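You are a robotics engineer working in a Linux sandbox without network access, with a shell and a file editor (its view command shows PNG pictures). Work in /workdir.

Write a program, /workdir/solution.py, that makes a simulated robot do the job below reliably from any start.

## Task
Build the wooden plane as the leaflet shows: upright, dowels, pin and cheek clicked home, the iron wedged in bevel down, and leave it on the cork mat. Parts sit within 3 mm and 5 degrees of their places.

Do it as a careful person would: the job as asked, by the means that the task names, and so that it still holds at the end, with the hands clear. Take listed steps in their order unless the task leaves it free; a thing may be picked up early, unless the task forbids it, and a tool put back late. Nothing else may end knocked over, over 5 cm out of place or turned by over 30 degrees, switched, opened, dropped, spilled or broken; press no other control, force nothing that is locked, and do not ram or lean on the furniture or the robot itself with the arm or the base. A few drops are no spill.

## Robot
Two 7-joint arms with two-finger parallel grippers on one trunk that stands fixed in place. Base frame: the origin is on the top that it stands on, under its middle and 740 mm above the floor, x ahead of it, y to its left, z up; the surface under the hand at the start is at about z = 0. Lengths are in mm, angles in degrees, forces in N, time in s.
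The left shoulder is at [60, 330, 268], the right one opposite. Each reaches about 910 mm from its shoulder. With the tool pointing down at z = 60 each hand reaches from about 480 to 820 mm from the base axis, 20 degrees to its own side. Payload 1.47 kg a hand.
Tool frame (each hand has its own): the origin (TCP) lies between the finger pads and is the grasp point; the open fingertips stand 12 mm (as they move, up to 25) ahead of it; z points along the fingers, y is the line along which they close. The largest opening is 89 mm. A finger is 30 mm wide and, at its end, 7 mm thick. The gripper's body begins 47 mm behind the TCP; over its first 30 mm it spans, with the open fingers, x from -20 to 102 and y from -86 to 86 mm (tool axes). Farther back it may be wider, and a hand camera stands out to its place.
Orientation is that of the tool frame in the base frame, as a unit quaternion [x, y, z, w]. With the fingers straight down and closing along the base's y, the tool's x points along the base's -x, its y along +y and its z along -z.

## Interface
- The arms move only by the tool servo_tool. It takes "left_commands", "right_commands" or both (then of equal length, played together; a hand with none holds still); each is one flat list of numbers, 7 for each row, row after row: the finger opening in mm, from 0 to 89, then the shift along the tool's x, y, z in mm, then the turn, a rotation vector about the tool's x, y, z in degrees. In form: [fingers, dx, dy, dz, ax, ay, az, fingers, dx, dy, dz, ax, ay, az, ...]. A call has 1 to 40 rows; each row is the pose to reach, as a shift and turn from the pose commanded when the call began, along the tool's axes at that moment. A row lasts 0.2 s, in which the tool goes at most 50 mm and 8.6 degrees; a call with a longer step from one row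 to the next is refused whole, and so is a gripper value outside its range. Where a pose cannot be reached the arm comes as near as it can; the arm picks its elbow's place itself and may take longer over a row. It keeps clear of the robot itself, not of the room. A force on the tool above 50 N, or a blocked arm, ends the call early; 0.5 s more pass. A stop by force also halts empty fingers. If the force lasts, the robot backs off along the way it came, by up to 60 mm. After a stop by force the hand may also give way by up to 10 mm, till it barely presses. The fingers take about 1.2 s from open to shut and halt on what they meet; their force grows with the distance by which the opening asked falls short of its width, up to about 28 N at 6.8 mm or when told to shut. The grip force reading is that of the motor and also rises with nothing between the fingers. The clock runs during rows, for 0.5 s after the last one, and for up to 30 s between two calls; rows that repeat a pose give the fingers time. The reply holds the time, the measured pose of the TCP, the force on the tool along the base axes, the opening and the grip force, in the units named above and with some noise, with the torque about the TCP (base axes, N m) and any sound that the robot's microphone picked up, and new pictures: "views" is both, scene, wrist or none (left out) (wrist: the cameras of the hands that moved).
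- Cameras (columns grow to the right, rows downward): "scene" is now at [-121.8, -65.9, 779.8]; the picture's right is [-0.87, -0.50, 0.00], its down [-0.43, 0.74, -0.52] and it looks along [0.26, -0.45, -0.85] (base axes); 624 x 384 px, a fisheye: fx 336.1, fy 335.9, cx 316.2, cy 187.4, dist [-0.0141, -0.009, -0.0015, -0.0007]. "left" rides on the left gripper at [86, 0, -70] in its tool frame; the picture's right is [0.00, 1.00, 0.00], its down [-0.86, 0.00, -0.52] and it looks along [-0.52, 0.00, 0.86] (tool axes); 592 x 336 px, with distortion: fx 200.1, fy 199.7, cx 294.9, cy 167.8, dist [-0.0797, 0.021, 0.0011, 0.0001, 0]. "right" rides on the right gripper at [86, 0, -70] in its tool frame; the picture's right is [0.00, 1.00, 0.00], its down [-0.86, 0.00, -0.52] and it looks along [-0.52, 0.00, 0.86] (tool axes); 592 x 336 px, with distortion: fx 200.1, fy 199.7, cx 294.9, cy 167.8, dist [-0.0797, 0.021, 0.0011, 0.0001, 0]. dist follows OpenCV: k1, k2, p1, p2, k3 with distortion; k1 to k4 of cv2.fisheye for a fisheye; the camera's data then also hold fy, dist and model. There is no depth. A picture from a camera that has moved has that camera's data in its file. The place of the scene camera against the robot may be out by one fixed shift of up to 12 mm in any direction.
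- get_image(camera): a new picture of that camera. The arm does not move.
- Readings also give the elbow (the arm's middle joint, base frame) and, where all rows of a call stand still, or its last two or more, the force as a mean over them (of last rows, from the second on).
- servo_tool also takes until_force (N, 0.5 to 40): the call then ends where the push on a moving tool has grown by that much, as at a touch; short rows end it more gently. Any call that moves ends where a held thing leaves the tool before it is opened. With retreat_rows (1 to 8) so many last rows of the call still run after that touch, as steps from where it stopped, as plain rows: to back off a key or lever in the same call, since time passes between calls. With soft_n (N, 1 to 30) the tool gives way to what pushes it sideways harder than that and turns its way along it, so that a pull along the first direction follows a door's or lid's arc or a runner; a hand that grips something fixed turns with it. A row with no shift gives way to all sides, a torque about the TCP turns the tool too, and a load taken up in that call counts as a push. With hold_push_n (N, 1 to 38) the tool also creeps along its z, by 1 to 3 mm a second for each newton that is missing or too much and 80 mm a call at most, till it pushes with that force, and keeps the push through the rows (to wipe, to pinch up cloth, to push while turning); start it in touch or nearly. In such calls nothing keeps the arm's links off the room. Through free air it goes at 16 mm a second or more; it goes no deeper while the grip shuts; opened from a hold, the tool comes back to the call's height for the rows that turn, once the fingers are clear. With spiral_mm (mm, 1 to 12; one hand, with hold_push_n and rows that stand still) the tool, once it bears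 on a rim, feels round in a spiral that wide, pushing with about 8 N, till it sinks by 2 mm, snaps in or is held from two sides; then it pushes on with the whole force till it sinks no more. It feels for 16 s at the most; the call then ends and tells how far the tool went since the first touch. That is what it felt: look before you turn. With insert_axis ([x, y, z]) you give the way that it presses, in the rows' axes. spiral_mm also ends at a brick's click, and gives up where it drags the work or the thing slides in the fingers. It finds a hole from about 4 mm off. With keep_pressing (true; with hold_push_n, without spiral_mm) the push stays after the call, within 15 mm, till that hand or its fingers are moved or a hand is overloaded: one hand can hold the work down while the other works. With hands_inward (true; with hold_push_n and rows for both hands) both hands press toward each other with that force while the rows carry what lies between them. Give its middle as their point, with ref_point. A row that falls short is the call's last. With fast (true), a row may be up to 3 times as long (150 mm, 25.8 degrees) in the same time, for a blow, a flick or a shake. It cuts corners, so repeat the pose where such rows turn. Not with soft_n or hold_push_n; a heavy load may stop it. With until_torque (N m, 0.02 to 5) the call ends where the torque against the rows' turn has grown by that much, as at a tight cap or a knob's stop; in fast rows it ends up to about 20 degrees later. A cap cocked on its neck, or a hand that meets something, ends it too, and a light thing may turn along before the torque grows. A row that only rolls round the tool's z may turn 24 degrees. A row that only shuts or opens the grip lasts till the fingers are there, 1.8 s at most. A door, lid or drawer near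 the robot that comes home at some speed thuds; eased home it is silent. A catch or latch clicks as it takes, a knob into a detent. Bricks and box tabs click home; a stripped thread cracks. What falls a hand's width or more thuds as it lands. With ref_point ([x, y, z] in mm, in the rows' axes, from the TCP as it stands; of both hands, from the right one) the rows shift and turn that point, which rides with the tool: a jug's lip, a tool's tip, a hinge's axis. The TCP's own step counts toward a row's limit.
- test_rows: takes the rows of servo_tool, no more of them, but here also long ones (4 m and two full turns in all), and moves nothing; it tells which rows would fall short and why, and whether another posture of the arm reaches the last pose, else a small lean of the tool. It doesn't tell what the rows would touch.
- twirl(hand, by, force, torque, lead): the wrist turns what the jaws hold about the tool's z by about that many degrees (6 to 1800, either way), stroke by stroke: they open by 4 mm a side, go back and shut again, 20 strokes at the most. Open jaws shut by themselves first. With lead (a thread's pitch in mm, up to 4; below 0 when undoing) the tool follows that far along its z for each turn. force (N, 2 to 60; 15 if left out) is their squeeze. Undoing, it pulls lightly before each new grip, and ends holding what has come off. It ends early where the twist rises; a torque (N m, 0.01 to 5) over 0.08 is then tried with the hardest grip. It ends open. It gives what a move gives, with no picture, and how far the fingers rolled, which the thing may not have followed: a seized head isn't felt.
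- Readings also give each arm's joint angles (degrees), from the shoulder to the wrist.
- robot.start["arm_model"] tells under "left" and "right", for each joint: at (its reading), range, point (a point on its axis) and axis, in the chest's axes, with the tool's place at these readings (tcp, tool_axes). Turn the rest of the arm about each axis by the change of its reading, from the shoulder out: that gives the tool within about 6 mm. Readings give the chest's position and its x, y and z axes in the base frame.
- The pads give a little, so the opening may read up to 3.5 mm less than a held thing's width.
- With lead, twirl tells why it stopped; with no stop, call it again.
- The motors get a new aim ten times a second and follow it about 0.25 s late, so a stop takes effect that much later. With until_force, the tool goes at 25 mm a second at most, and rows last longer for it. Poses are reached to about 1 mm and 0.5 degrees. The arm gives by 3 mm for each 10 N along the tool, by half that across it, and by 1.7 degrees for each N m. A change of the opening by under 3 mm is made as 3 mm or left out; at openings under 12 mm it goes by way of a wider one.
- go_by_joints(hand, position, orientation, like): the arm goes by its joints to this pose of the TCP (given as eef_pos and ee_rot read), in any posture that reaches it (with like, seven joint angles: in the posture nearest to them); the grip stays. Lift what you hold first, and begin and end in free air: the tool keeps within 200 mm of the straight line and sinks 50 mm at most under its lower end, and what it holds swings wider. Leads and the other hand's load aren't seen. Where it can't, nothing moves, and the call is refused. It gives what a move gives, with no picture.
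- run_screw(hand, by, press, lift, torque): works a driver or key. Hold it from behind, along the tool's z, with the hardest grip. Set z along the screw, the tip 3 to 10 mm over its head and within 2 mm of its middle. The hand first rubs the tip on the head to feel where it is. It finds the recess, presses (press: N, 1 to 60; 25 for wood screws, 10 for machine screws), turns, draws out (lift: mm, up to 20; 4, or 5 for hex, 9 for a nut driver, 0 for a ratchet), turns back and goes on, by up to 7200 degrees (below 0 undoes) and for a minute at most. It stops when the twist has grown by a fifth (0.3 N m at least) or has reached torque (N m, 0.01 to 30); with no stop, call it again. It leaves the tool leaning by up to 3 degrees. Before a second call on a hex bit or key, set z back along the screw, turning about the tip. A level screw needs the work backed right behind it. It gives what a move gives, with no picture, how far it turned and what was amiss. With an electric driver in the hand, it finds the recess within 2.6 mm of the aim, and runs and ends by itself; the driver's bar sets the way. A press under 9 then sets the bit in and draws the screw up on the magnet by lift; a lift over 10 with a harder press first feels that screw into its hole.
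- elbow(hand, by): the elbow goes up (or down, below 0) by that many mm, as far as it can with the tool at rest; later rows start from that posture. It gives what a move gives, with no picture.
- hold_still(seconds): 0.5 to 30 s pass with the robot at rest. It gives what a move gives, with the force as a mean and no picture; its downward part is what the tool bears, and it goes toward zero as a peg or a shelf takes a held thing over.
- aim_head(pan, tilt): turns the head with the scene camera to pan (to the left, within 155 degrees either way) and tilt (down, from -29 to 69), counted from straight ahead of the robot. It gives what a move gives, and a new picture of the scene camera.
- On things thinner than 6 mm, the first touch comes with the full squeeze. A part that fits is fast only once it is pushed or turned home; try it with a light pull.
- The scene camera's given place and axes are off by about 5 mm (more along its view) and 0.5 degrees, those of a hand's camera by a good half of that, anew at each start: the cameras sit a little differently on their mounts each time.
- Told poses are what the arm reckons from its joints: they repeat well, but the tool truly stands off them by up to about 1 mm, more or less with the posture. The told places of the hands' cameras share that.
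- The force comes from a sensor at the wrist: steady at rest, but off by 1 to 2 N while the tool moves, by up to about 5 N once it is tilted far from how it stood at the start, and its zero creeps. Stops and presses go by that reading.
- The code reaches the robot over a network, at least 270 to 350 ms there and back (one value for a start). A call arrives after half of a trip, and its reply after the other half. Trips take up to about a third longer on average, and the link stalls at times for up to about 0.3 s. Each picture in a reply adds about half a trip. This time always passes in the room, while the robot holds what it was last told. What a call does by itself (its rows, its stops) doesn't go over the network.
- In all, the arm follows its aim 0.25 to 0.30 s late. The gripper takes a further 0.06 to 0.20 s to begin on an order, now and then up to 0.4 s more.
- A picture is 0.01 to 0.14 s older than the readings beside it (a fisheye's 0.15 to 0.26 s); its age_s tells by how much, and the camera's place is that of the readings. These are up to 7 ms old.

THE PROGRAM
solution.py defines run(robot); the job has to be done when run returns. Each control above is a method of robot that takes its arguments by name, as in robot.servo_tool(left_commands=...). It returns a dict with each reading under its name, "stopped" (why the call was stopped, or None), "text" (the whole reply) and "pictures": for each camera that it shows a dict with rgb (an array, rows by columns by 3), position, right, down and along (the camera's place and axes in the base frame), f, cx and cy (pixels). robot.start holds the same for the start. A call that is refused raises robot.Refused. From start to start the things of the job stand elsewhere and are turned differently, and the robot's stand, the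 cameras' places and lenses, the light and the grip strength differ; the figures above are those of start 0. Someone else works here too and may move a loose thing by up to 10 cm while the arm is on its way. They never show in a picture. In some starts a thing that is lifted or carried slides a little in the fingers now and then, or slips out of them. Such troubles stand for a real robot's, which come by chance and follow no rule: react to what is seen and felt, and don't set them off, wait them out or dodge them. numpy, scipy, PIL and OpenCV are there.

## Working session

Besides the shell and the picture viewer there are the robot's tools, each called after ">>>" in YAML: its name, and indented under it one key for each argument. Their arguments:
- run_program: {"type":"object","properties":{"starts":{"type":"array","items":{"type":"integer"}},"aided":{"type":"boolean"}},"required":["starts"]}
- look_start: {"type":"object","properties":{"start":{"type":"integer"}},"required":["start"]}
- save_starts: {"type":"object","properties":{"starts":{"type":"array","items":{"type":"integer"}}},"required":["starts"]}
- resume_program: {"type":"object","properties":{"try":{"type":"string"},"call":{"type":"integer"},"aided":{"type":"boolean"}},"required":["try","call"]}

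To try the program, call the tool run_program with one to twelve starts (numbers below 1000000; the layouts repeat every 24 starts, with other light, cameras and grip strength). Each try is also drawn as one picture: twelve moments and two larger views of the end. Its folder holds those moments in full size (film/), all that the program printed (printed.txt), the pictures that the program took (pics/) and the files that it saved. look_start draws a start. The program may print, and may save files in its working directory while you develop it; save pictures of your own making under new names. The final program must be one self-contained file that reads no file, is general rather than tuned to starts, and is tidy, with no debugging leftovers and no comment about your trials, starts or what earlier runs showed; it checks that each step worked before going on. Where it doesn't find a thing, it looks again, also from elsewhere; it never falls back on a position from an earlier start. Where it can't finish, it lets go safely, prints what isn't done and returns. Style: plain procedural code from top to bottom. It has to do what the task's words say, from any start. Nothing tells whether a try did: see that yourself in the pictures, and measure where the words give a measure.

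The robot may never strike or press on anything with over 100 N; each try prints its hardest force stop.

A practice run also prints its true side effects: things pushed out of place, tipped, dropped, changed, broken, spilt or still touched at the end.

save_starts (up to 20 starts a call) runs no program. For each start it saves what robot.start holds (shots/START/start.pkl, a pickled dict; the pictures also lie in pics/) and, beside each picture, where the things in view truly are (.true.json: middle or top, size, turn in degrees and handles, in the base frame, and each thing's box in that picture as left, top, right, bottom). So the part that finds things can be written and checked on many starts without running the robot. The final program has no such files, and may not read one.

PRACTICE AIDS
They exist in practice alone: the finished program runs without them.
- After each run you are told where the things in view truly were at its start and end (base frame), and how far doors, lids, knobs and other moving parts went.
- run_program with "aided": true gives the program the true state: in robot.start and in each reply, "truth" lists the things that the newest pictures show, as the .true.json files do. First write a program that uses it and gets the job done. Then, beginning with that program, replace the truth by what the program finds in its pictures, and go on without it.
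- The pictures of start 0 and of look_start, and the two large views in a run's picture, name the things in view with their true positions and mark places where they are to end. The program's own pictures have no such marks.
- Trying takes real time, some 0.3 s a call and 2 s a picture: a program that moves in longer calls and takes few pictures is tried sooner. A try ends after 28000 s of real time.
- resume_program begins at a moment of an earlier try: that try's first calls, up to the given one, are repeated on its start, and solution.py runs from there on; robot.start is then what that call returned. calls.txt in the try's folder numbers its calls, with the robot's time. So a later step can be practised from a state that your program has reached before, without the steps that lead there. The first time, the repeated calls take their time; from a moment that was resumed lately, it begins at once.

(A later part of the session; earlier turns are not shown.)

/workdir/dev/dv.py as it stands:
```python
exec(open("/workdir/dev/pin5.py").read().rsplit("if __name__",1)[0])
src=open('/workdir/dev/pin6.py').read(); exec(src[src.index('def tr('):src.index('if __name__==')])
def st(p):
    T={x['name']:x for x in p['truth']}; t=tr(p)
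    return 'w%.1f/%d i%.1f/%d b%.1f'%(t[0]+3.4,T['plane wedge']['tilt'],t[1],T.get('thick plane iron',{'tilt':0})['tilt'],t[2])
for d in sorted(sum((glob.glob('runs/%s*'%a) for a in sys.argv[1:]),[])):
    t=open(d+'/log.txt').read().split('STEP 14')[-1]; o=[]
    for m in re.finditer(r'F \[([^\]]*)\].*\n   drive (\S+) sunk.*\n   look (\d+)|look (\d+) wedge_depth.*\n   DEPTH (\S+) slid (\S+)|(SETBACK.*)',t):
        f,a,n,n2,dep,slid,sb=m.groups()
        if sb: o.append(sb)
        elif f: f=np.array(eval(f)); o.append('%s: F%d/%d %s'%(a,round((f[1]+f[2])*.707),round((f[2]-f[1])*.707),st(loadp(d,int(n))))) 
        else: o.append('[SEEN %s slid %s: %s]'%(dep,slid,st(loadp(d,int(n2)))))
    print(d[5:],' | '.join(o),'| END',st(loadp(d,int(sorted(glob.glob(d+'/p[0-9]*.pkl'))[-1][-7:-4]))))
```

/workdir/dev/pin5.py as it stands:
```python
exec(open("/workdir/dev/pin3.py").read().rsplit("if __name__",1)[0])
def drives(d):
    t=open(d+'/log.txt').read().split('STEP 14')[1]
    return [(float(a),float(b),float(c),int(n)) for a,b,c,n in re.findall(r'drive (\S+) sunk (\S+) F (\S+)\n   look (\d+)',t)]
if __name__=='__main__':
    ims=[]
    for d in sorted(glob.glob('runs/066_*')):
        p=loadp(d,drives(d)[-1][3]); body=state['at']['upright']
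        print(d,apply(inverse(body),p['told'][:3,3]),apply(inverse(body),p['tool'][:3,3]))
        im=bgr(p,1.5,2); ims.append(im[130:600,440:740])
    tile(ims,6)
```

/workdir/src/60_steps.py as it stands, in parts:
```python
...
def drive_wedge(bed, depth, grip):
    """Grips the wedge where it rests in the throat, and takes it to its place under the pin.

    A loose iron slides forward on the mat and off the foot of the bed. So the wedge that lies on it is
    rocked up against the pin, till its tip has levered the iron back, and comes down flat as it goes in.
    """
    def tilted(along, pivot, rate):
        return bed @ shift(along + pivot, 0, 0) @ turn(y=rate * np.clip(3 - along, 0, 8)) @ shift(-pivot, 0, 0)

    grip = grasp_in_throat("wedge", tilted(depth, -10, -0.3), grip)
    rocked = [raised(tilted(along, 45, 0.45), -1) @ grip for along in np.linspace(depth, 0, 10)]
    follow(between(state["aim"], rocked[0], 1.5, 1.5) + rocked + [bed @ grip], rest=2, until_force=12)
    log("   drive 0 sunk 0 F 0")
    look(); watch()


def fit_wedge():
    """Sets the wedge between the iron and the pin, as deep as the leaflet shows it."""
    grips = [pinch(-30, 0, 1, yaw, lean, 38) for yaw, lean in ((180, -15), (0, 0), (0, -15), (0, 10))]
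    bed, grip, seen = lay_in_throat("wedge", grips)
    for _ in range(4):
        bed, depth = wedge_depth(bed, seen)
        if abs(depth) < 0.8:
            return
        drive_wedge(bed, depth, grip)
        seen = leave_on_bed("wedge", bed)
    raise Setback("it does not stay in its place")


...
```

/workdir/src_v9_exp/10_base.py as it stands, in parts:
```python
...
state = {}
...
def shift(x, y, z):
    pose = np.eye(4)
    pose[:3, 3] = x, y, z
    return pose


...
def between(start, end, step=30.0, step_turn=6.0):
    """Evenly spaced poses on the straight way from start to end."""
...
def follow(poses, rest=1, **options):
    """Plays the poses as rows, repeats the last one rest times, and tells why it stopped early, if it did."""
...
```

>>> run_program:
  starts: [240,241,242,243,244,245,246,247,248,249,250,251]
  aided: true

```text
start 240: the program ran to its end; ended at 849 s after 439 calls; force stops 0; side effects: none; picture: runs/075_start240/film.png
truly, at the start (base frame, mm): cork mat top [165.0, -330.0, 4.0], turned -90.0 degrees; cherry plane cheek middle [193.0, -329.0, 9.0], turned -100.0 degrees; heel block middle [172.0, -112.0, 20.0], turned -115.0 degrees; toe block middle [80.0, -119.0, 20.0], turned -89.0 degrees; thick plane iron middle [243.0, -558.0, 18.0], turned -104.0 degrees; plane wedge middle [175.0, -542.0, 21.0], turned -104.0 degrees; plane dowel middle [280.0, -76.0, 36.0], turned -89.0 degrees; plane dowel middle [281.0, -144.0, 36.0], turned -89.0 degrees; plane dowel middle [281.0, -178.0, 36.0], turned -89.0 degrees; brass cross pin middle [280.0, -110.0, 36.0], turned -89.0 degrees; walnut plane cheek middle [22.0, -527.0, 5.0], turned -72.0 degrees; dowel block middle [280.0, -110.0, 12.0],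 turned -89.0 degrees; wooden plane leaflet middle [440.0, -332.0, 133.0], turned -97.0 degrees; raised panel middle [225.0, 108.0, 9.0], turned -90.0 degrees; ribbed rest middle [209.0, -550.0, 8.0], turned -104.0 degrees; raised panel middle [225.0, 200.0, 9.0], turned -90.0 degrees
truly, at the end (base frame, mm): cork mat top [165.0, -330.0, 4.0], turned -90.0 degrees; cherry plane cheek middle [278.0, -333.0, 30.0], turned -91.0 degrees; heel block middle [254.0, -295.0, 30.0], turned -91.0 degrees; toe block middle [253.0, -394.0, 30.0], turned -91.0 degrees; thick plane iron middle [255.0, -314.0, 46.0], turned -91.0 degrees; plane wedge middle [255.0, -319.0, 51.0], turned -91.0 degrees; brass cross pin middle [252.0, -340.0, 39.0], turned -91.0 degrees; walnut plane cheek middle [229.0, -333.0, 30.0], turned -91.0 degrees; wooden plane leaflet middle [440.0, -332.0, 133.0], turned -97.0 degrees; dowel block middle [280.0, -110.0, 12.0], turned -90.0 degrees; ribbed rest middle [205.0, -549.0, 8.0], turned -104.0 degrees; panelled door leaflet middle [479.0, 420.0, 133.0], turned -90.0 degrees; raised panel middle [225.0, 200.0, 9.0], turned -90.0 degrees; raised panel middle [225.0, 108.0, 9.0], turned -90.0 degrees

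start 241: the program ran to its end; ended at 857 s after 423 calls; force stops 0; side effects: none; picture: runs/075_start241/film.png
truly, at the start (base frame, mm): cork mat top [165.0, -330.0, 4.0], turned -90.0 degrees; cherry plane cheek middle [222.0, -339.0, 9.0], turned -90.0 degrees; heel block middle [200.0, -125.0, 20.0], turned -85.0 degrees; toe block middle [5.0, -156.0, 20.0], turned -73.0 degrees; thick plane iron middle [313.0, -581.0, 18.0], turned -104.0 degrees; plane wedge middle [245.0, -564.0, 21.0], turned -104.0 degrees; plane dowel middle [276.0, -65.0, 36.0], turned -86.0 degrees; plane dowel middle [281.0, -133.0, 36.0], turned -86.0 degrees; plane dowel middle [283.0, -167.0, 36.0], turned -86.0 degrees; brass cross pin middle [278.0, -99.0, 36.0], turned -86.0 degrees; walnut plane cheek middle [113.0, -615.0, 5.0], turned -87.0 degrees; wooden plane leaflet middle [455.0, -259.0, 133.0], turned -100.0 degrees; dowel block middle [278.0, -99.0, 12.0], turned -86.0 degrees; ribbed rest middle [279.0, -573.0, 8.0], turned -104.0 degrees; raised panel middle [225.0, 108.0, 9.0], turned -90.0 degrees; raised panel middle [225.0, 200.0, 9.0], turned -90.0 degrees
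truly, at the end (base frame, mm): cork mat top [165.0, -330.0, 4.0], turned -90.0 degrees; cherry plane cheek middle [278.0, -334.0, 30.0], turned -90.0 degrees; heel block middle [253.0, -296.0, 30.0], turned -90.0 degrees; toe block middle [253.0, -395.0, 30.0], turned -90.0 degrees; thick plane iron middle [254.0, -315.0, 46.0], turned -90.0 degrees; plane wedge middle [254.0, -320.0, 52.0], turned -90.0 degrees; brass cross pin middle [252.0, -341.0, 39.0], turned -90.0 degrees; walnut plane cheek middle [229.0, -334.0, 30.0], turned -90.0 degrees; wooden plane leaflet middle [455.0, -259.0, 133.0], turned -100.0 degrees; dowel block middle [280.0, -99.0, 12.0], turned -87.0 degrees; ribbed rest middle [279.0, -573.0, 8.0], turned -104.0 degrees; panelled door leaflet middle [479.0, 420.0, 133.0], turned -90.0 degrees; raised panel middle [225.0, 200.0, 9.0], turned -90.0 degrees; raised panel middle [225.0, 108.0, 9.0], turned -90.0 degrees

start 242: the program ran to its end; ended at 752 s after 366 calls; force stops 0; side effects: none; picture: runs/075_start242/film.png
truly, at the start (base frame, mm): cork mat top [165.0, -330.0, 4.0], turned -90.0 degrees; cherry plane cheek middle [210.0, -329.0, 9.0], turned -94.0 degrees; heel block middle [191.0, -115.0, 20.0], turned -82.0 degrees; toe block middle [53.0, -147.0, 20.0], turned -92.0 degrees; thick plane iron middle [255.0, -586.0, 18.0], turned -90.0 degrees; plane wedge middle [185.0, -586.0, 21.0], turned -90.0 degrees; plane dowel middle [288.0, -26.0, 36.0], turned -97.0 degrees; plane dowel middle [284.0, -59.0, 36.0], turned -97.0 degrees; plane dowel middle [275.0, -127.0, 36.0], turned -97.0 degrees; plane dowel middle [270.0, -160.0, 36.0], turned -97.0 degrees; brass cross pin middle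 [279.0, -93.0, 36.0], turned -97.0 degrees; walnut plane cheek middle [73.0, -600.0, 5.0], turned -80.0 degrees; dowel block middle [279.0, -93.0, 12.0], turned -97.0 degrees; ribbed rest middle [220.0, -586.0, 8.0], turned -90.0 degrees; wooden plane leaflet middle [508.0, -321.0, 133.0], turned -94.0 degrees; raised panel middle [225.0, 108.0, 9.0], turned -90.0 degrees
truly, at the end (base frame, mm): cork mat top [165.0, -330.0, 4.0], turned -90.0 degrees; cherry plane cheek middle [278.0, -333.0, 30.0], turned -91.0 degrees; heel block middle [254.0, -295.0, 30.0], turned -91.0 degrees; toe block middle [253.0, -395.0, 30.0], turned -91.0 degrees; thick plane iron middle [254.0, -313.0, 46.0], turned -91.0 degrees; plane wedge middle [254.0, -318.0, 52.0], turned -91.0 degrees; brass cross pin middle [252.0, -340.0, 39.0], turned -90.0 degrees; walnut plane cheek middle [229.0, -333.0, 30.0], turned -91.0 degrees; wooden plane leaflet middle [508.0, -321.0, 133.0], turned -94.0 degrees; dowel block middle [282.0, -93.0, 12.0], turned -97.0 degrees; ribbed rest middle [220.0, -586.0, 8.0], turned -90.0 degrees; panelled door leaflet middle [479.0, 420.0, 133.0], turned -90.0 degrees; raised panel middle [225.0, 200.0, 9.0], turned -90.0 degrees; raised panel middle [225.0, 108.0, 9.0], turned -90.0 degrees

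start 243: the program ran to its end; ended at 810 s after 401 calls; force stops 0; side effects: none; picture: runs/075_start243/film.png
truly, at the start (base frame, mm): cork mat top [165.0, -330.0, 4.0], turned -90.0 degrees; cherry plane cheek middle [184.0, -338.0, 9.0], turned -82.0 degrees; heel block middle [149.0, -89.0, 20.0], turned -97.0 degrees; toe block middle [37.0, -136.0, 20.0], turned -85.0 degrees; thick plane iron middle [263.0, -568.0, 18.0], turned -116.0 degrees; plane wedge middle [200.0, -537.0, 21.0], turned -116.0 degrees; plane dowel middle [330.0, -11.0, 36.0], turned -104.0 degrees; plane dowel middle [322.0, -44.0, 36.0], turned -104.0 degrees; plane dowel middle [305.0, -110.0, 36.0], turned -104.0 degrees; plane dowel middle [297.0, -143.0, 36.0], turned -104.0 degrees; brass cross pin middle [313.0, -77.0, 36.0], turned -104.0 degrees; walnut plane cheek middle [62.0, -617.0, 5.0], turned -71.0 degrees; dowel block middle [313.0, -77.0, 12.0], turned -104.0 degrees; ribbed rest middle [232.0, -552.0, 8.0], turned -116.0 degrees; raised panel middle [225.0, 108.0, 9.0], turned -90.0 degrees; raised panel middle [225.0, 200.0, 9.0], turned -90.0 degrees
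truly, at the end (base frame, mm): cork mat top [165.0, -330.0, 4.0], turned -90.0 degrees; cherry plane cheek middle [276.0, -336.0, 30.0], turned -89.0 degrees; heel block middle [250.0, -299.0, 30.0], turned -89.0 degrees; toe block middle [252.0, -398.0, 30.0], turned -89.0 degrees; thick plane iron middle [250.0, -317.0, 46.0], turned -89.0 degrees; plane wedge middle [250.0, -322.0, 52.0], turned -88.0 degrees; plane dowel middle [248.0, -265.0, 28.0], turned -89.0 degrees; plane dowel middle [249.0, -311.0, 20.0], turned -89.0 degrees; plane dowel middle [251.0, -391.0, 18.0], turned -89.0 degrees; brass cross pin middle [250.0, -344.0, 39.0], turned -89.0 degrees; walnut plane cheek middle [227.0, -338.0, 30.0], turned -89.0 degrees; wooden plane leaflet middle [499.0, -374.0, 133.0], turned -94.0 degrees; ribbed rest middle [232.0, -552.0, 8.0], turned -116.0 degrees; dowel block middle [315.0, -77.0, 12.0], turned -103.0 degrees; panelled door leaflet middle [479.0, 420.0, 133.0], turned -90.0 degrees; raised panel middle [225.0, 200.0, 9.0], turned -90.0 degrees

start 244: the program ran to its end; ended at 758 s after 394 calls; force stops 0; side effects: none; picture: runs/075_start244/film.png
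truly, at the start (base frame, mm): cork mat top [165.0, -330.0, 4.0], turned -90.0 degrees; cherry plane cheek middle [223.0, -336.0, 9.0], turned -91.0 degrees; heel block middle [142.0, -94.0, 20.0], turned -83.0 degrees; toe block middle [56.0, -136.0, 20.0], turned -64.0 degrees; thick plane iron middle [246.0, -566.0, 18.0], turned -72.0 degrees; plane wedge middle [180.0, -588.0, 21.0], turned -72.0 degrees; plane dowel middle [302.0, -81.0, 36.0], turned -67.0 degrees; plane dowel middle [329.0, -144.0, 36.0], turned -67.0 degrees; plane dowel middle [342.0, -175.0, 36.0], turned -67.0 degrees; brass cross pin middle [316.0, -112.0, 36.0], turned -67.0 degrees; walnut plane cheek middle [0.0, -573.0, 5.0], turned -94.0 degrees; dowel block middle [316.0, -112.0, 12.0], turned -67.0 degrees; ribbed rest middle [213.0, -577.0, 8.0], turned -72.0 degrees; raised panel middle [225.0, 108.0, 9.0], turned -90.0 degrees; raised panel middle [225.0, 200.0, 9.0], turned -90.0 degrees
truly, at the end (base frame, mm): cork mat top [165.0, -330.0, 4.0], turned -90.0 degrees; cherry plane cheek middle [278.0, -335.0, 30.0], turned -91.0 degrees; heel block middle [254.0, -297.0, 30.0], turned -91.0 degrees; toe block middle [253.0, -396.0, 30.0], turned -91.0 degrees; thick plane iron middle [255.0, -315.0, 46.0], turned -90.0 degrees; plane wedge middle [254.0, -320.0, 51.0], turned -91.0 degrees; plane dowel middle [251.0, -388.0, 18.0], turned -91.0 degrees; plane dowel middle [251.0, -410.0, 34.0], turned -91.0 degrees; brass cross pin middle [252.0, -341.0, 39.0], turned -91.0 degrees; walnut plane cheek middle [229.0, -334.0, 30.0], turned -91.0 degrees; wooden plane leaflet middle [454.0, -451.0, 133.0], turned -77.0 degrees; dowel block middle [313.0, -113.0, 12.0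], turned -67.0 degrees; ribbed rest middle [215.0, -577.0, 8.0], turned -73.0 degrees; panelled door leaflet middle [479.0, 420.0, 133.0], turned -90.0 degrees; raised panel middle [225.0, 200.0, 9.0], turned -90.0 degrees; raised panel middle [225.0, 108.0, 9.0], turned -90.0 degrees

start 245: the program ran to its end; ended at 713 s after 356 calls; force stops 0; side effects: none; picture: runs/075_start245/film.png
truly, at the start (base frame, mm): cork mat top [165.0, -330.0, 4.0], turned -90.0 degrees; cherry plane cheek middle [186.0, -332.0, 9.0], turned -89.0 degrees; heel block middle [151.0, -114.0, 20.0], turned -91.0 degrees; toe block middle [45.0, -136.0, 20.0], turned -76.0 degrees; thick plane iron middle [239.0, -528.0, 18.0], turned -76.0 degrees; plane wedge middle [171.0, -545.0, 21.0], turned -76.0 degrees; plane dowel middle [220.0, 19.0, 36.0], turned -83.0 degrees; plane dowel middle [224.0, -14.0, 36.0], turned -83.0 degrees; plane dowel middle [232.0, -82.0, 36.0], turned -83.0 degrees; plane dowel middle [236.0, -116.0, 36.0], turned -83.0 degrees; brass cross pin middle [228.0, -48.0, 36.0], turned -83.0 degrees; walnut plane cheek middle [35.0, -552.0, 5.0], turned -66.0 degrees; ribbed rest middle [205.0, -537.0, 8.0], turned -76.0 degrees; dowel block middle [228.0, -48.0, 12.0], turned -83.0 degrees; raised panel middle [225.0, 108.0, 9.0], turned -90.0 degrees; raised panel middle [225.0, 200.0, 9.0], turned -90.0 degrees
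truly, at the end (base frame, mm): cork mat top [165.0, -330.0, 4.0], turned -90.0 degrees; cherry plane cheek middle [278.0, -334.0, 30.0], turned -90.0 degrees; heel block middle [253.0, -296.0, 30.0], turned -90.0 degrees; toe block middle [253.0, -395.0, 30.0], turned -90.0 degrees; thick plane iron middle [254.0, -314.0, 46.0], turned -90.0 degrees; plane wedge middle [254.0, -319.0, 52.0], turned -91.0 degrees; brass cross pin middle [251.0, -341.0, 39.0], turned -90.0 degrees; walnut plane cheek middle [228.0, -334.0, 30.0], turned -90.0 degrees; wooden plane leaflet middle [468.0, -403.0, 133.0], turned -102.0 degrees; ribbed rest middle [207.0, -536.0, 8.0], turned -76.0 degrees; dowel block middle [228.0, -48.0, 12.0], turned -84.0 degrees; panelled door leaflet middle [479.0, 420.0, 133.0], turned -90.0 degrees; raised panel middle [225.0, 200.0, 9.0], turned -90.0 degrees; raised panel middle [225.0, 108.0, 9.0], turned -90.0 degrees

start 246: the program ran to its end; ended at 790 s after 381 calls; force stops 0; side effects: none; picture: runs/075_start246/film.png
truly, at the start (base frame, mm): cork mat top [165.0, -330.0, 4.0], turned -90.0 degrees; cherry plane cheek middle [208.0, -334.0, 9.0], turned -92.0 degrees; heel block middle [161.0, -96.0, 20.0], turned -88.0 degrees; toe block middle [14.0, -115.0, 20.0], turned -85.0 degrees; thick plane iron middle [263.0, -583.0, 18.0], turned -99.0 degrees; plane wedge middle [194.0, -572.0, 21.0], turned -99.0 degrees; plane dowel middle [231.0, -36.0, 36.0], turned -77.0 degrees; plane dowel middle [239.0, -69.0, 36.0], turned -77.0 degrees; plane dowel middle [254.0, -135.0, 36.0], turned -77.0 degrees; plane dowel middle [261.0, -168.0, 36.0], turned -77.0 degrees; brass cross pin middle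 [246.0, -102.0, 36.0], turned -77.0 degrees; walnut plane cheek middle [33.0, -604.0, 5.0], turned -91.0 degrees; ribbed rest middle [229.0, -578.0, 8.0], turned -99.0 degrees; dowel block middle [246.0, -102.0, 12.0], turned -77.0 degrees; raised panel middle [225.0, 108.0, 9.0], turned -90.0 degrees; wooden plane leaflet middle [438.0, -376.0, 133.0], turned -96.0 degrees
truly, at the end (base frame, mm): cork mat top [165.0, -330.0, 4.0], turned -90.0 degrees; cherry plane cheek middle [278.0, -332.0, 30.0], turned -90.0 degrees; heel block middle [253.0, -294.0, 30.0], turned -90.0 degrees; toe block middle [253.0, -393.0, 30.0], turned -90.0 degrees; thick plane iron middle [254.0, -312.0, 46.0], turned -90.0 degrees; plane wedge middle [254.0, -317.0, 52.0], turned -90.0 degrees; brass cross pin middle [252.0, -338.0, 39.0], turned -90.0 degrees; walnut plane cheek middle [229.0, -332.0, 30.0], turned -90.0 degrees; wooden plane leaflet middle [438.0, -376.0, 133.0], turned -96.0 degrees; dowel block middle [245.0, -102.0, 12.0], turned -77.0 degrees; ribbed rest middle [225.0, -577.0, 8.0], turned -99.0 degrees; panelled door leaflet middle [479.0, 420.0, 133.0], turned -90.0 degrees; raised panel middle [225.0, 200.0, 9.0], turned -90.0 degrees; raised panel middle [225.0, 108.0, 9.0], turned -90.0 degrees

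start 247: the program ran to its end; ended at 878 s after 439 calls; force stops 0; side effects: none; picture: runs/075_start247/film.png
truly, at the start (base frame, mm): cork mat top [165.0, -330.0, 4.0], turned -90.0 degrees; cherry plane cheek middle [224.0, -335.0, 9.0], turned -79.0 degrees; heel block middle [175.0, -120.0, 20.0], turned -105.0 degrees; toe block middle [63.0, -88.0, 20.0], turned -94.0 degrees; thick plane iron middle [277.0, -597.0, 18.0], turned -109.0 degrees; plane wedge middle [211.0, -575.0, 21.0], turned -109.0 degrees; plane dowel middle [271.0, -43.0, 36.0], turned -92.0 degrees; plane dowel middle [270.0, -77.0, 36.0], turned -92.0 degrees; plane dowel middle [268.0, -145.0, 36.0], turned -92.0 degrees; plane dowel middle [267.0, -179.0, 36.0], turned -92.0 degrees; brass cross pin middle [269.0, -111.0, 36.0], turned -92.0 degrees; walnut plane cheek middle [54.0, -595.0, 5.0], turned -99.0 degrees; dowel block middle [269.0, -111.0, 12.0], turned -92.0 degrees; wooden plane leaflet middle [451.0, -280.0, 133.0], turned -83.0 degrees; ribbed rest middle [244.0, -586.0, 8.0], turned -109.0 degrees; raised panel middle [225.0, 108.0, 9.0], turned -90.0 degrees
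truly, at the end (base frame, mm): cork mat top [165.0, -330.0, 4.0], turned -90.0 degrees; cherry plane cheek middle [278.0, -334.0, 30.0], turned -90.0 degrees; heel block middle [253.0, -295.0, 30.0], turned -91.0 degrees; toe block middle [253.0, -395.0, 30.0], turned -91.0 degrees; thick plane iron middle [254.0, -314.0, 46.0], turned -91.0 degrees; plane wedge middle [253.0, -318.0, 52.0], turned -91.0 degrees; plane dowel middle [252.0, -261.0, 28.0], turned -91.0 degrees; plane dowel middle [252.0, -307.0, 20.0], turned -91.0 degrees; plane dowel middle [251.0, -387.0, 18.0], turned -90.0 degrees; plane dowel middle [251.0, -409.0, 34.0], turned 90.0 degrees; brass cross pin middle [252.0, -340.0, 39.0], turned -90.0 degrees; walnut plane cheek middle [228.0, -333.0, 30.0], turned -90.0 degrees; wooden plane leaflet middle [451.0, -280.0, 133.0], turned -83.0 degrees; dowel block middle [271.0, -112.0, 12.0], turned -93.0 degrees; ribbed rest middle [244.0, -586.0, 8.0], turned -109.0 degrees; panelled door leaflet middle [479.0, 420.0, 133.0], turned -90.0 degrees

start 248: the program ran to its end; ended at 762 s after 390 calls; force stops 0; side effects: none; picture: runs/075_start248/film.png
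truly, at the start (base frame, mm): cork mat top [165.0, -330.0, 4.0], turned -90.0 degrees; cherry plane cheek middle [193.0, -333.0, 9.0], turned -82.0 degrees; heel block middle [184.0, -85.0, 20.0], turned -95.0 degrees; toe block middle [108.0, -130.0, 20.0], turned -85.0 degrees; thick plane iron middle [286.0, -522.0, 18.0], turned -90.0 degrees; plane wedge middle [216.0, -522.0, 21.0], turned -90.0 degrees; plane dowel middle [279.0, -85.0, 36.0], turned -97.0 degrees; plane dowel middle [271.0, -152.0, 36.0], turned -97.0 degrees; plane dowel middle [267.0, -186.0, 36.0], turned -97.0 degrees; brass cross pin middle [275.0, -118.0, 36.0], turned -97.0 degrees; walnut plane cheek middle [98.0, -580.0, 5.0], turned -83.0 degrees; wooden plane leaflet middle [496.0, -277.0, 133.0], turned -86.0 degrees; dowel block middle [275.0, -118.0, 12.0], turned -97.0 degrees; raised panel middle [225.0, 108.0, 9.0], turned -90.0 degrees; raised panel middle [225.0, 200.0, 9.0], turned -90.0 degrees; ribbed rest middle [251.0, -522.0, 8.0], turned -90.0 degrees
truly, at the end (base frame, mm): cork mat top [165.0, -330.0, 4.0], turned -90.0 degrees; cherry plane cheek middle [277.0, -333.0, 30.0], turned -91.0 degrees; heel block middle [253.0, -295.0, 30.0], turned -91.0 degrees; toe block middle [252.0, -394.0, 30.0], turned -91.0 degrees; thick plane iron middle [254.0, -313.0, 46.0], turned -91.0 degrees; plane wedge middle [253.0, -317.0, 52.0], turned -91.0 degrees; brass cross pin middle [251.0, -339.0, 39.0], turned -91.0 degrees; walnut plane cheek middle [228.0, -332.0, 30.0], turned -91.0 degrees; wooden plane leaflet middle [496.0, -277.0, 133.0], turned -86.0 degrees; ribbed rest middle [251.0, -522.0, 8.0], turned -90.0 degrees; dowel block middle [276.0,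 -119.0, 12.0], turned -97.0 degrees; panelled door leaflet middle [479.0, 420.0, 133.0], turned -90.0 degrees; raised panel middle [225.0, 200.0, 9.0], turned -90.0 degrees; raised panel middle [225.0, 108.0, 9.0], turned -90.0 degrees

start 249: the program ran to its end; ended at 818 s after 408 calls; force stops 0; side effects: none; picture: runs/075_start249/film.png
truly, at the start (base frame, mm): cork mat top [165.0, -330.0, 4.0], turned -90.0 degrees; cherry plane cheek middle [168.0, -338.0, 9.0], turned -98.0 degrees; heel block middle [171.0, -124.0, 20.0], turned -88.0 degrees; toe block middle [45.0, -143.0, 20.0], turned -98.0 degrees; thick plane iron middle [234.0, -553.0, 18.0], turned -94.0 degrees; plane wedge middle [164.0, -548.0, 21.0], turned -94.0 degrees; plane dowel middle [303.0, -40.0, 36.0], turned -105.0 degrees; plane dowel middle [294.0, -73.0, 36.0], turned -105.0 degrees; plane dowel middle [277.0, -139.0, 36.0], turned -105.0 degrees; plane dowel middle [268.0, -172.0, 36.0], turned -105.0 degrees; brass cross pin middle [285.0, -106.0, 36.0], turned -105.0 degrees; walnut plane cheek middle [24.0, -581.0, 5.0], turned -75.0 degrees; dowel block middle [285.0, -106.0, 12.0], turned -105.0 degrees; raised panel middle [225.0, 108.0, 9.0], turned -90.0 degrees; wooden plane leaflet middle [464.0, -370.0, 133.0], turned -96.0 degrees; ribbed rest middle [199.0, -550.0, 8.0], turned -94.0 degrees
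truly, at the end (base frame, mm): cork mat top [165.0, -330.0, 4.0], turned -90.0 degrees; cherry plane cheek middle [277.0, -331.0, 30.0], turned -90.0 degrees; heel block middle [252.0, -293.0, 30.0], turned -90.0 degrees; toe block middle [252.0, -392.0, 30.0], turned -90.0 degrees; thick plane iron middle [252.0, -312.0, 46.0], turned -90.0 degrees; plane wedge middle [252.0, -316.0, 52.0], turned -91.0 degrees; brass cross pin middle [251.0, -338.0, 39.0], turned -90.0 degrees; walnut plane cheek middle [228.0, -331.0, 30.0], turned -90.0 degrees; wooden plane leaflet middle [464.0, -370.0, 133.0], turned -96.0 degrees; dowel block middle [287.0, -106.0, 12.0], turned -106.0 degrees; ribbed rest middle [199.0, -550.0, 8.0], turned -94.0 degrees; panelled door leaflet middle [479.0, 420.0, 133.0], turned -90.0 degrees; raised panel middle [225.0, 200.0, 9.0], turned -90.0 degrees; raised panel middle [225.0, 108.0, 9.0], turned -90.0 degrees

start 250: the program ran to its end; ended at 762 s after 381 calls; force stops 0; side effects: none; picture: runs/075_start250/film.png
truly, at the start (base frame, mm): cork mat top [165.0, -330.0, 4.0], turned -90.0 degrees; cherry plane cheek middle [182.0, -325.0, 9.0], turned -104.0 degrees; heel block middle [180.0, -80.0, 20.0], turned -77.0 degrees; toe block middle [28.0, -119.0, 20.0], turned -86.0 degrees; thick plane iron middle [331.0, -570.0, 18.0], turned -104.0 degrees; plane wedge middle [263.0, -554.0, 21.0], turned -104.0 degrees; plane dowel middle [282.0, -40.0, 36.0], turned -88.0 degrees; plane dowel middle [283.0, -74.0, 36.0], turned -88.0 degrees; plane dowel middle [286.0, -142.0, 36.0], turned -88.0 degrees; plane dowel middle [287.0, -176.0, 36.0], turned -88.0 degrees; brass cross pin middle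 [285.0, -108.0, 36.0], turned -88.0 degrees; walnut plane cheek middle [8.0, -569.0, 5.0], turned -78.0 degrees; wooden plane leaflet middle [465.0, -246.0, 133.0], turned -98.0 degrees; dowel block middle [285.0, -108.0, 12.0], turned -88.0 degrees; raised panel middle [225.0, 108.0, 9.0], turned -90.0 degrees; raised panel middle [225.0, 200.0, 9.0], turned -90.0 degrees
truly, at the end (base frame, mm): cork mat top [165.0, -330.0, 4.0], turned -90.0 degrees; cherry plane cheek middle [279.0, -332.0, 30.0], turned -90.0 degrees; heel block middle [255.0, -294.0, 30.0], turned -90.0 degrees; toe block middle [254.0, -393.0, 30.0], turned -90.0 degrees; thick plane iron middle [256.0, -313.0, 46.0], turned -90.0 degrees; plane wedge middle [256.0, -317.0, 52.0], turned -91.0 degrees; brass cross pin middle [253.0, -339.0, 39.0], turned -90.0 degrees; walnut plane cheek middle [230.0, -332.0, 30.0], turned -90.0 degrees; wooden plane leaflet middle [465.0, -246.0, 133.0], turned -98.0 degrees; dowel block middle [284.0, -108.0, 12.0], turned -88.0 degrees; ribbed rest middle [296.0, -562.0, 8.0], turned -104.0 degrees; panelled door leaflet middle [479.0, 420.0, 133.0], turned -90.0 degrees; raised panel middle [225.0, 200.0, 9.0], turned -90.0 degrees; raised panel middle [225.0, 108.0, 9.0], turned -90.0 degrees

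start 251: the program ran to its end; ended at 765 s after 398 calls; force stops 0; side effects: none; picture: runs/075_start251/film.png
truly, at the start (base frame, mm): cork mat top [165.0, -330.0, 4.0], turned -90.0 degrees; cherry plane cheek middle [186.0, -331.0, 9.0], turned -88.0 degrees; heel block middle [166.0, -93.0, 20.0], turned -108.0 degrees; toe block middle [74.0, -80.0, 20.0], turned -77.0 degrees; thick plane iron middle [261.0, -550.0, 18.0], turned -87.0 degrees; plane wedge middle [191.0, -554.0, 21.0], turned -87.0 degrees; plane dowel middle [305.0, -45.0, 36.0], turned -94.0 degrees; plane dowel middle [303.0, -79.0, 36.0], turned -94.0 degrees; plane dowel middle [298.0, -147.0, 36.0], turned -94.0 degrees; plane dowel middle [296.0, -181.0, 36.0], turned -94.0 degrees; brass cross pin middle [301.0, -113.0, 36.0], turned -94.0 degrees; walnut plane cheek middle [57.0, -589.0, 5.0], turned -71.0 degrees; ribbed rest middle [226.0, -552.0, 8.0], turned -87.0 degrees; dowel block middle [301.0, -113.0, 12.0], turned -94.0 degrees; wooden plane leaflet middle [475.0, -302.0, 133.0], turned -98.0 degrees; raised panel middle [225.0, 108.0, 9.0], turned -90.0 degrees
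truly, at the end (base frame, mm): cork mat top [165.0, -330.0, 4.0], turned -90.0 degrees; cherry plane cheek middle [280.0, -335.0, 30.0], turned -91.0 degrees; heel block middle [256.0, -297.0, 30.0], turned -91.0 degrees; toe block middle [254.0, -396.0, 30.0], turned -91.0 degrees; thick plane iron middle [257.0, -315.0, 46.0], turned -91.0 degrees; plane wedge middle [256.0, -320.0, 52.0], turned -91.0 degrees; plane dowel middle [255.0, -263.0, 28.0], turned -91.0 degrees; plane dowel middle [254.0, -309.0, 20.0], turned -91.0 degrees; brass cross pin middle [254.0, -341.0, 39.0], turned -91.0 degrees; walnut plane cheek middle [231.0, -334.0, 30.0], turned -91.0 degrees; wooden plane leaflet middle [475.0, -302.0, 133.0], turned -98.0 degrees; dowel block middle [299.0, -113.0, 12.0], turned -95.0 degrees; ribbed rest middle [226.0, -552.0, 8.0], turned -87.0 degrees; panelled door leaflet middle [479.0, 420.0, 133.0], turned -90.0 degrees; raised panel middle [225.0, 200.0, 9.0], turned -90.0 degrees; raised panel middle [225.0, 108.0, 9.0], turned -90.0 degrees
```

```bash
cd /workdir; python dev/dv.py 075; grep -c SETBACK runs/075*/log.txt | tr '\n' ' '; grep -E 'FAILED|Error' -A8 runs/075*/log.txt | head -30
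```

```text
075_start240 [SEEN -3.4 slid -0.5: w-2.1/49 i2.0/44 b0.0] | 0: F1/4 w1.8/50 i1.6/44 b0.0 | [SEEN 0.2 slid 1.9: w1.8/50 i1.6/44 b0.0] | END w1.8/50 i1.6/44 b0.0
075_start241 [SEEN -3.8 slid -0.6: w-2.4/49 i3.0/43 b0.0] | 0: F0/5 w1.1/50 i1.6/44 b0.0 | [SEEN -0.5 slid 2.0: w1.1/50 i1.6/44 b0.0] | END w1.1/50 i1.6/44 b0.0
075_start242 [SEEN -4.0 slid -1.4: w-2.4/49 i3.0/43 b0.0] | 0: F1/2 w0.4/50 i0.9/44 b0.0 | [SEEN -0.3 slid 2.0: w0.4/50 i0.9/44 b0.0] | END w0.4/50 i0.9/44 b0.0
075_start243 [SEEN -3.4 slid -0.9: w-2.1/49 i3.4/43 b0.0] | 0: F0/4 w0.0/50 i0.6/45 b0.0 | [SEEN 0.0 slid 2.0: w0.4/50 i0.9/44 b0.0] | END w0.4/50 i0.9/44 b0.0
075_start244 [SEEN -4.0 slid -0.7: w-2.1/49 i2.7/43 b0.0] | 0: F-1/2 w1.5/50 i1.3/44 b0.0 | [SEEN -0.1 slid 2.0: w1.5/50 i1.3/44 b0.0] | END w1.5/50 i1.3/44 b0.0
075_start245 [SEEN -3.9 slid -1.2: w-2.4/49 i3.0/43 b0.0] | 0: F-1/2 w0.4/50 i0.9/44 b0.0 | [SEEN -0.5 slid 2.2: w0.4/50 i0.9/44 b0.0] | END w0.4/50 i0.9/44 b0.0
075_start246 [SEEN -4.9 slid -0.9: w-3.1/49 i3.0/43 b0.0] | 0: F0/3 w0.4/49 i1.6/44 b0.0 | [SEEN -0.2 slid 0.8: w0.4/50 i0.9/44 b0.0] | END w0.4/50 i0.9/44 b0.0
075_start247 [SEEN -3.7 slid -1.1: w-2.4/49 i3.0/43 b0.0] | 0: F0/3 w0.0/50 i1.3/44 b0.0 | [SEEN -0.4 slid 2.0: w0.0/50 i1.3/44 b0.0] | END w0.0/50 i1.3/44 b0.0
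075_start248 [SEEN -4.0 slid -1.0: w-2.8/49 i2.7/43 b0.0] | 0: F-1/1 w0.0/50 i1.3/44 b0.0 | [SEEN -0.3 slid 1.7: w0.0/50 i1.3/44 b0.0] | END w0.0/50 i1.3/44 b0.0
075_start249 [SEEN -4.6 slid -0.9: w-3.1/49 i3.0/43 b0.0] | 0: F0/3 w0.4/50 i1.6/44 b0.0 | [SEEN -0.2 slid 2.1: w0.4/50 i1.6/44 b0.0] | END w0.4/50 i1.6/44 b0.0
075_start250 [SEEN -5.0 slid -1.6: w-3.5/49 i2.7/43 b0.0] | 0: F0/1 w0.7/50 i1.3/44 b0.0 | [SEEN -0.7 slid 1.7: w0.4/50 i1.6/44 b0.0] | END w0.4/50 i1.6/44 b0.0
075_start251 [SEEN -3.9 slid -0.8: w-2.8/49 i2.7/43 b0.0] | 0: F0/3 w0.7/50 i1.3/44 b0.0 | [SEEN -0.2 slid 2.1: w0.7/50 i1.3/44 b0.0] | END w0.7/50 i1.3/44 b0.0
runs/075_start240/log.txt:3 runs/075_start241/log.txt:2 runs/075_start242/log.txt:0 runs/075_start243/log.txt:0 runs/075_start244/log.txt:1 runs/075_start245/log.txt:0 runs/075_start246/log.txt:0 runs/075_start247/log.txt:2 runs/075_start248/log.txt:1 runs/075_start249/log.txt:0 runs/075_start250/log.txt:0 runs/075_start251/log.txt:1 
```

```bash
cd /workdir; for d in runs/075*; do awk -v d=$d '/==== STEP/{s=$3} /SETBACK|DROPPED/{print d, s, $0}' $d/log.txt; done; python - <<'E'
s=open('src/60_steps.py').read()
s=s.replace("for along in np.linspace(depth, 0, 10)]","for along in np.linspace(depth, 0.6, 10)]")
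s=s.replace('''    follow(between(state["aim"], rocked[0], 1.5, 1.5) + rocked + [bed @ grip], rest=2, until_force=12)''','''    follow(between(state["aim"], rocked[0], 1.5, 1.5) + rocked + [bed @ shift(0.6, 0, 0) @ grip], 2, until_force=12)''')
s=s.replace("if abs(depth) < 0.8:","if abs(depth) < 0.9:")
open('src/60_steps.py','w').write(s)
E
cp -r src src_v9; awk 'length>120' src/*.py
```

```text
runs/075_start240 7 ==== SETBACK the part has slid in the fingers
runs/075_start240 7    DROPPED [180.8 -92.9  75.4]
runs/075_start240 7 ==== SETBACK the part slipped out of the fingers
runs/075_start240 7 ==== SETBACK the fingers did not close on the part
runs/075_start241 8    DROPPED [ 194.5 -147.1  214.7]
runs/075_start241 8 ==== SETBACK the part slipped out of the fingers
runs/075_start241 9 ==== SETBACK the fingers met something on their way down
runs/075_start244 7    DROPPED [139.9 -77.5 125.7]
runs/075_start244 7 ==== SETBACK the part slipped out of the fingers
runs/075_start247 13    DROPPED [ 292.4 -549.3  134.6]
runs/075_start247 13 ==== SETBACK the part slipped out of the fingers
runs/075_start247 13 ==== SETBACK the part has slid in the fingers
runs/075_start248 9 ==== SETBACK the fingers did not close on the part
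runs/075_start251 9 ==== SETBACK the fingers met something on their way down
    log("      tumbled", name, apply(pose, middle), "yaw %d tilt %d share %.2f" % (yaw_of(pose), np.degrees(np.arccos(min(pose[2, 2], 1))), fitting), truth_of(name, pose))
```

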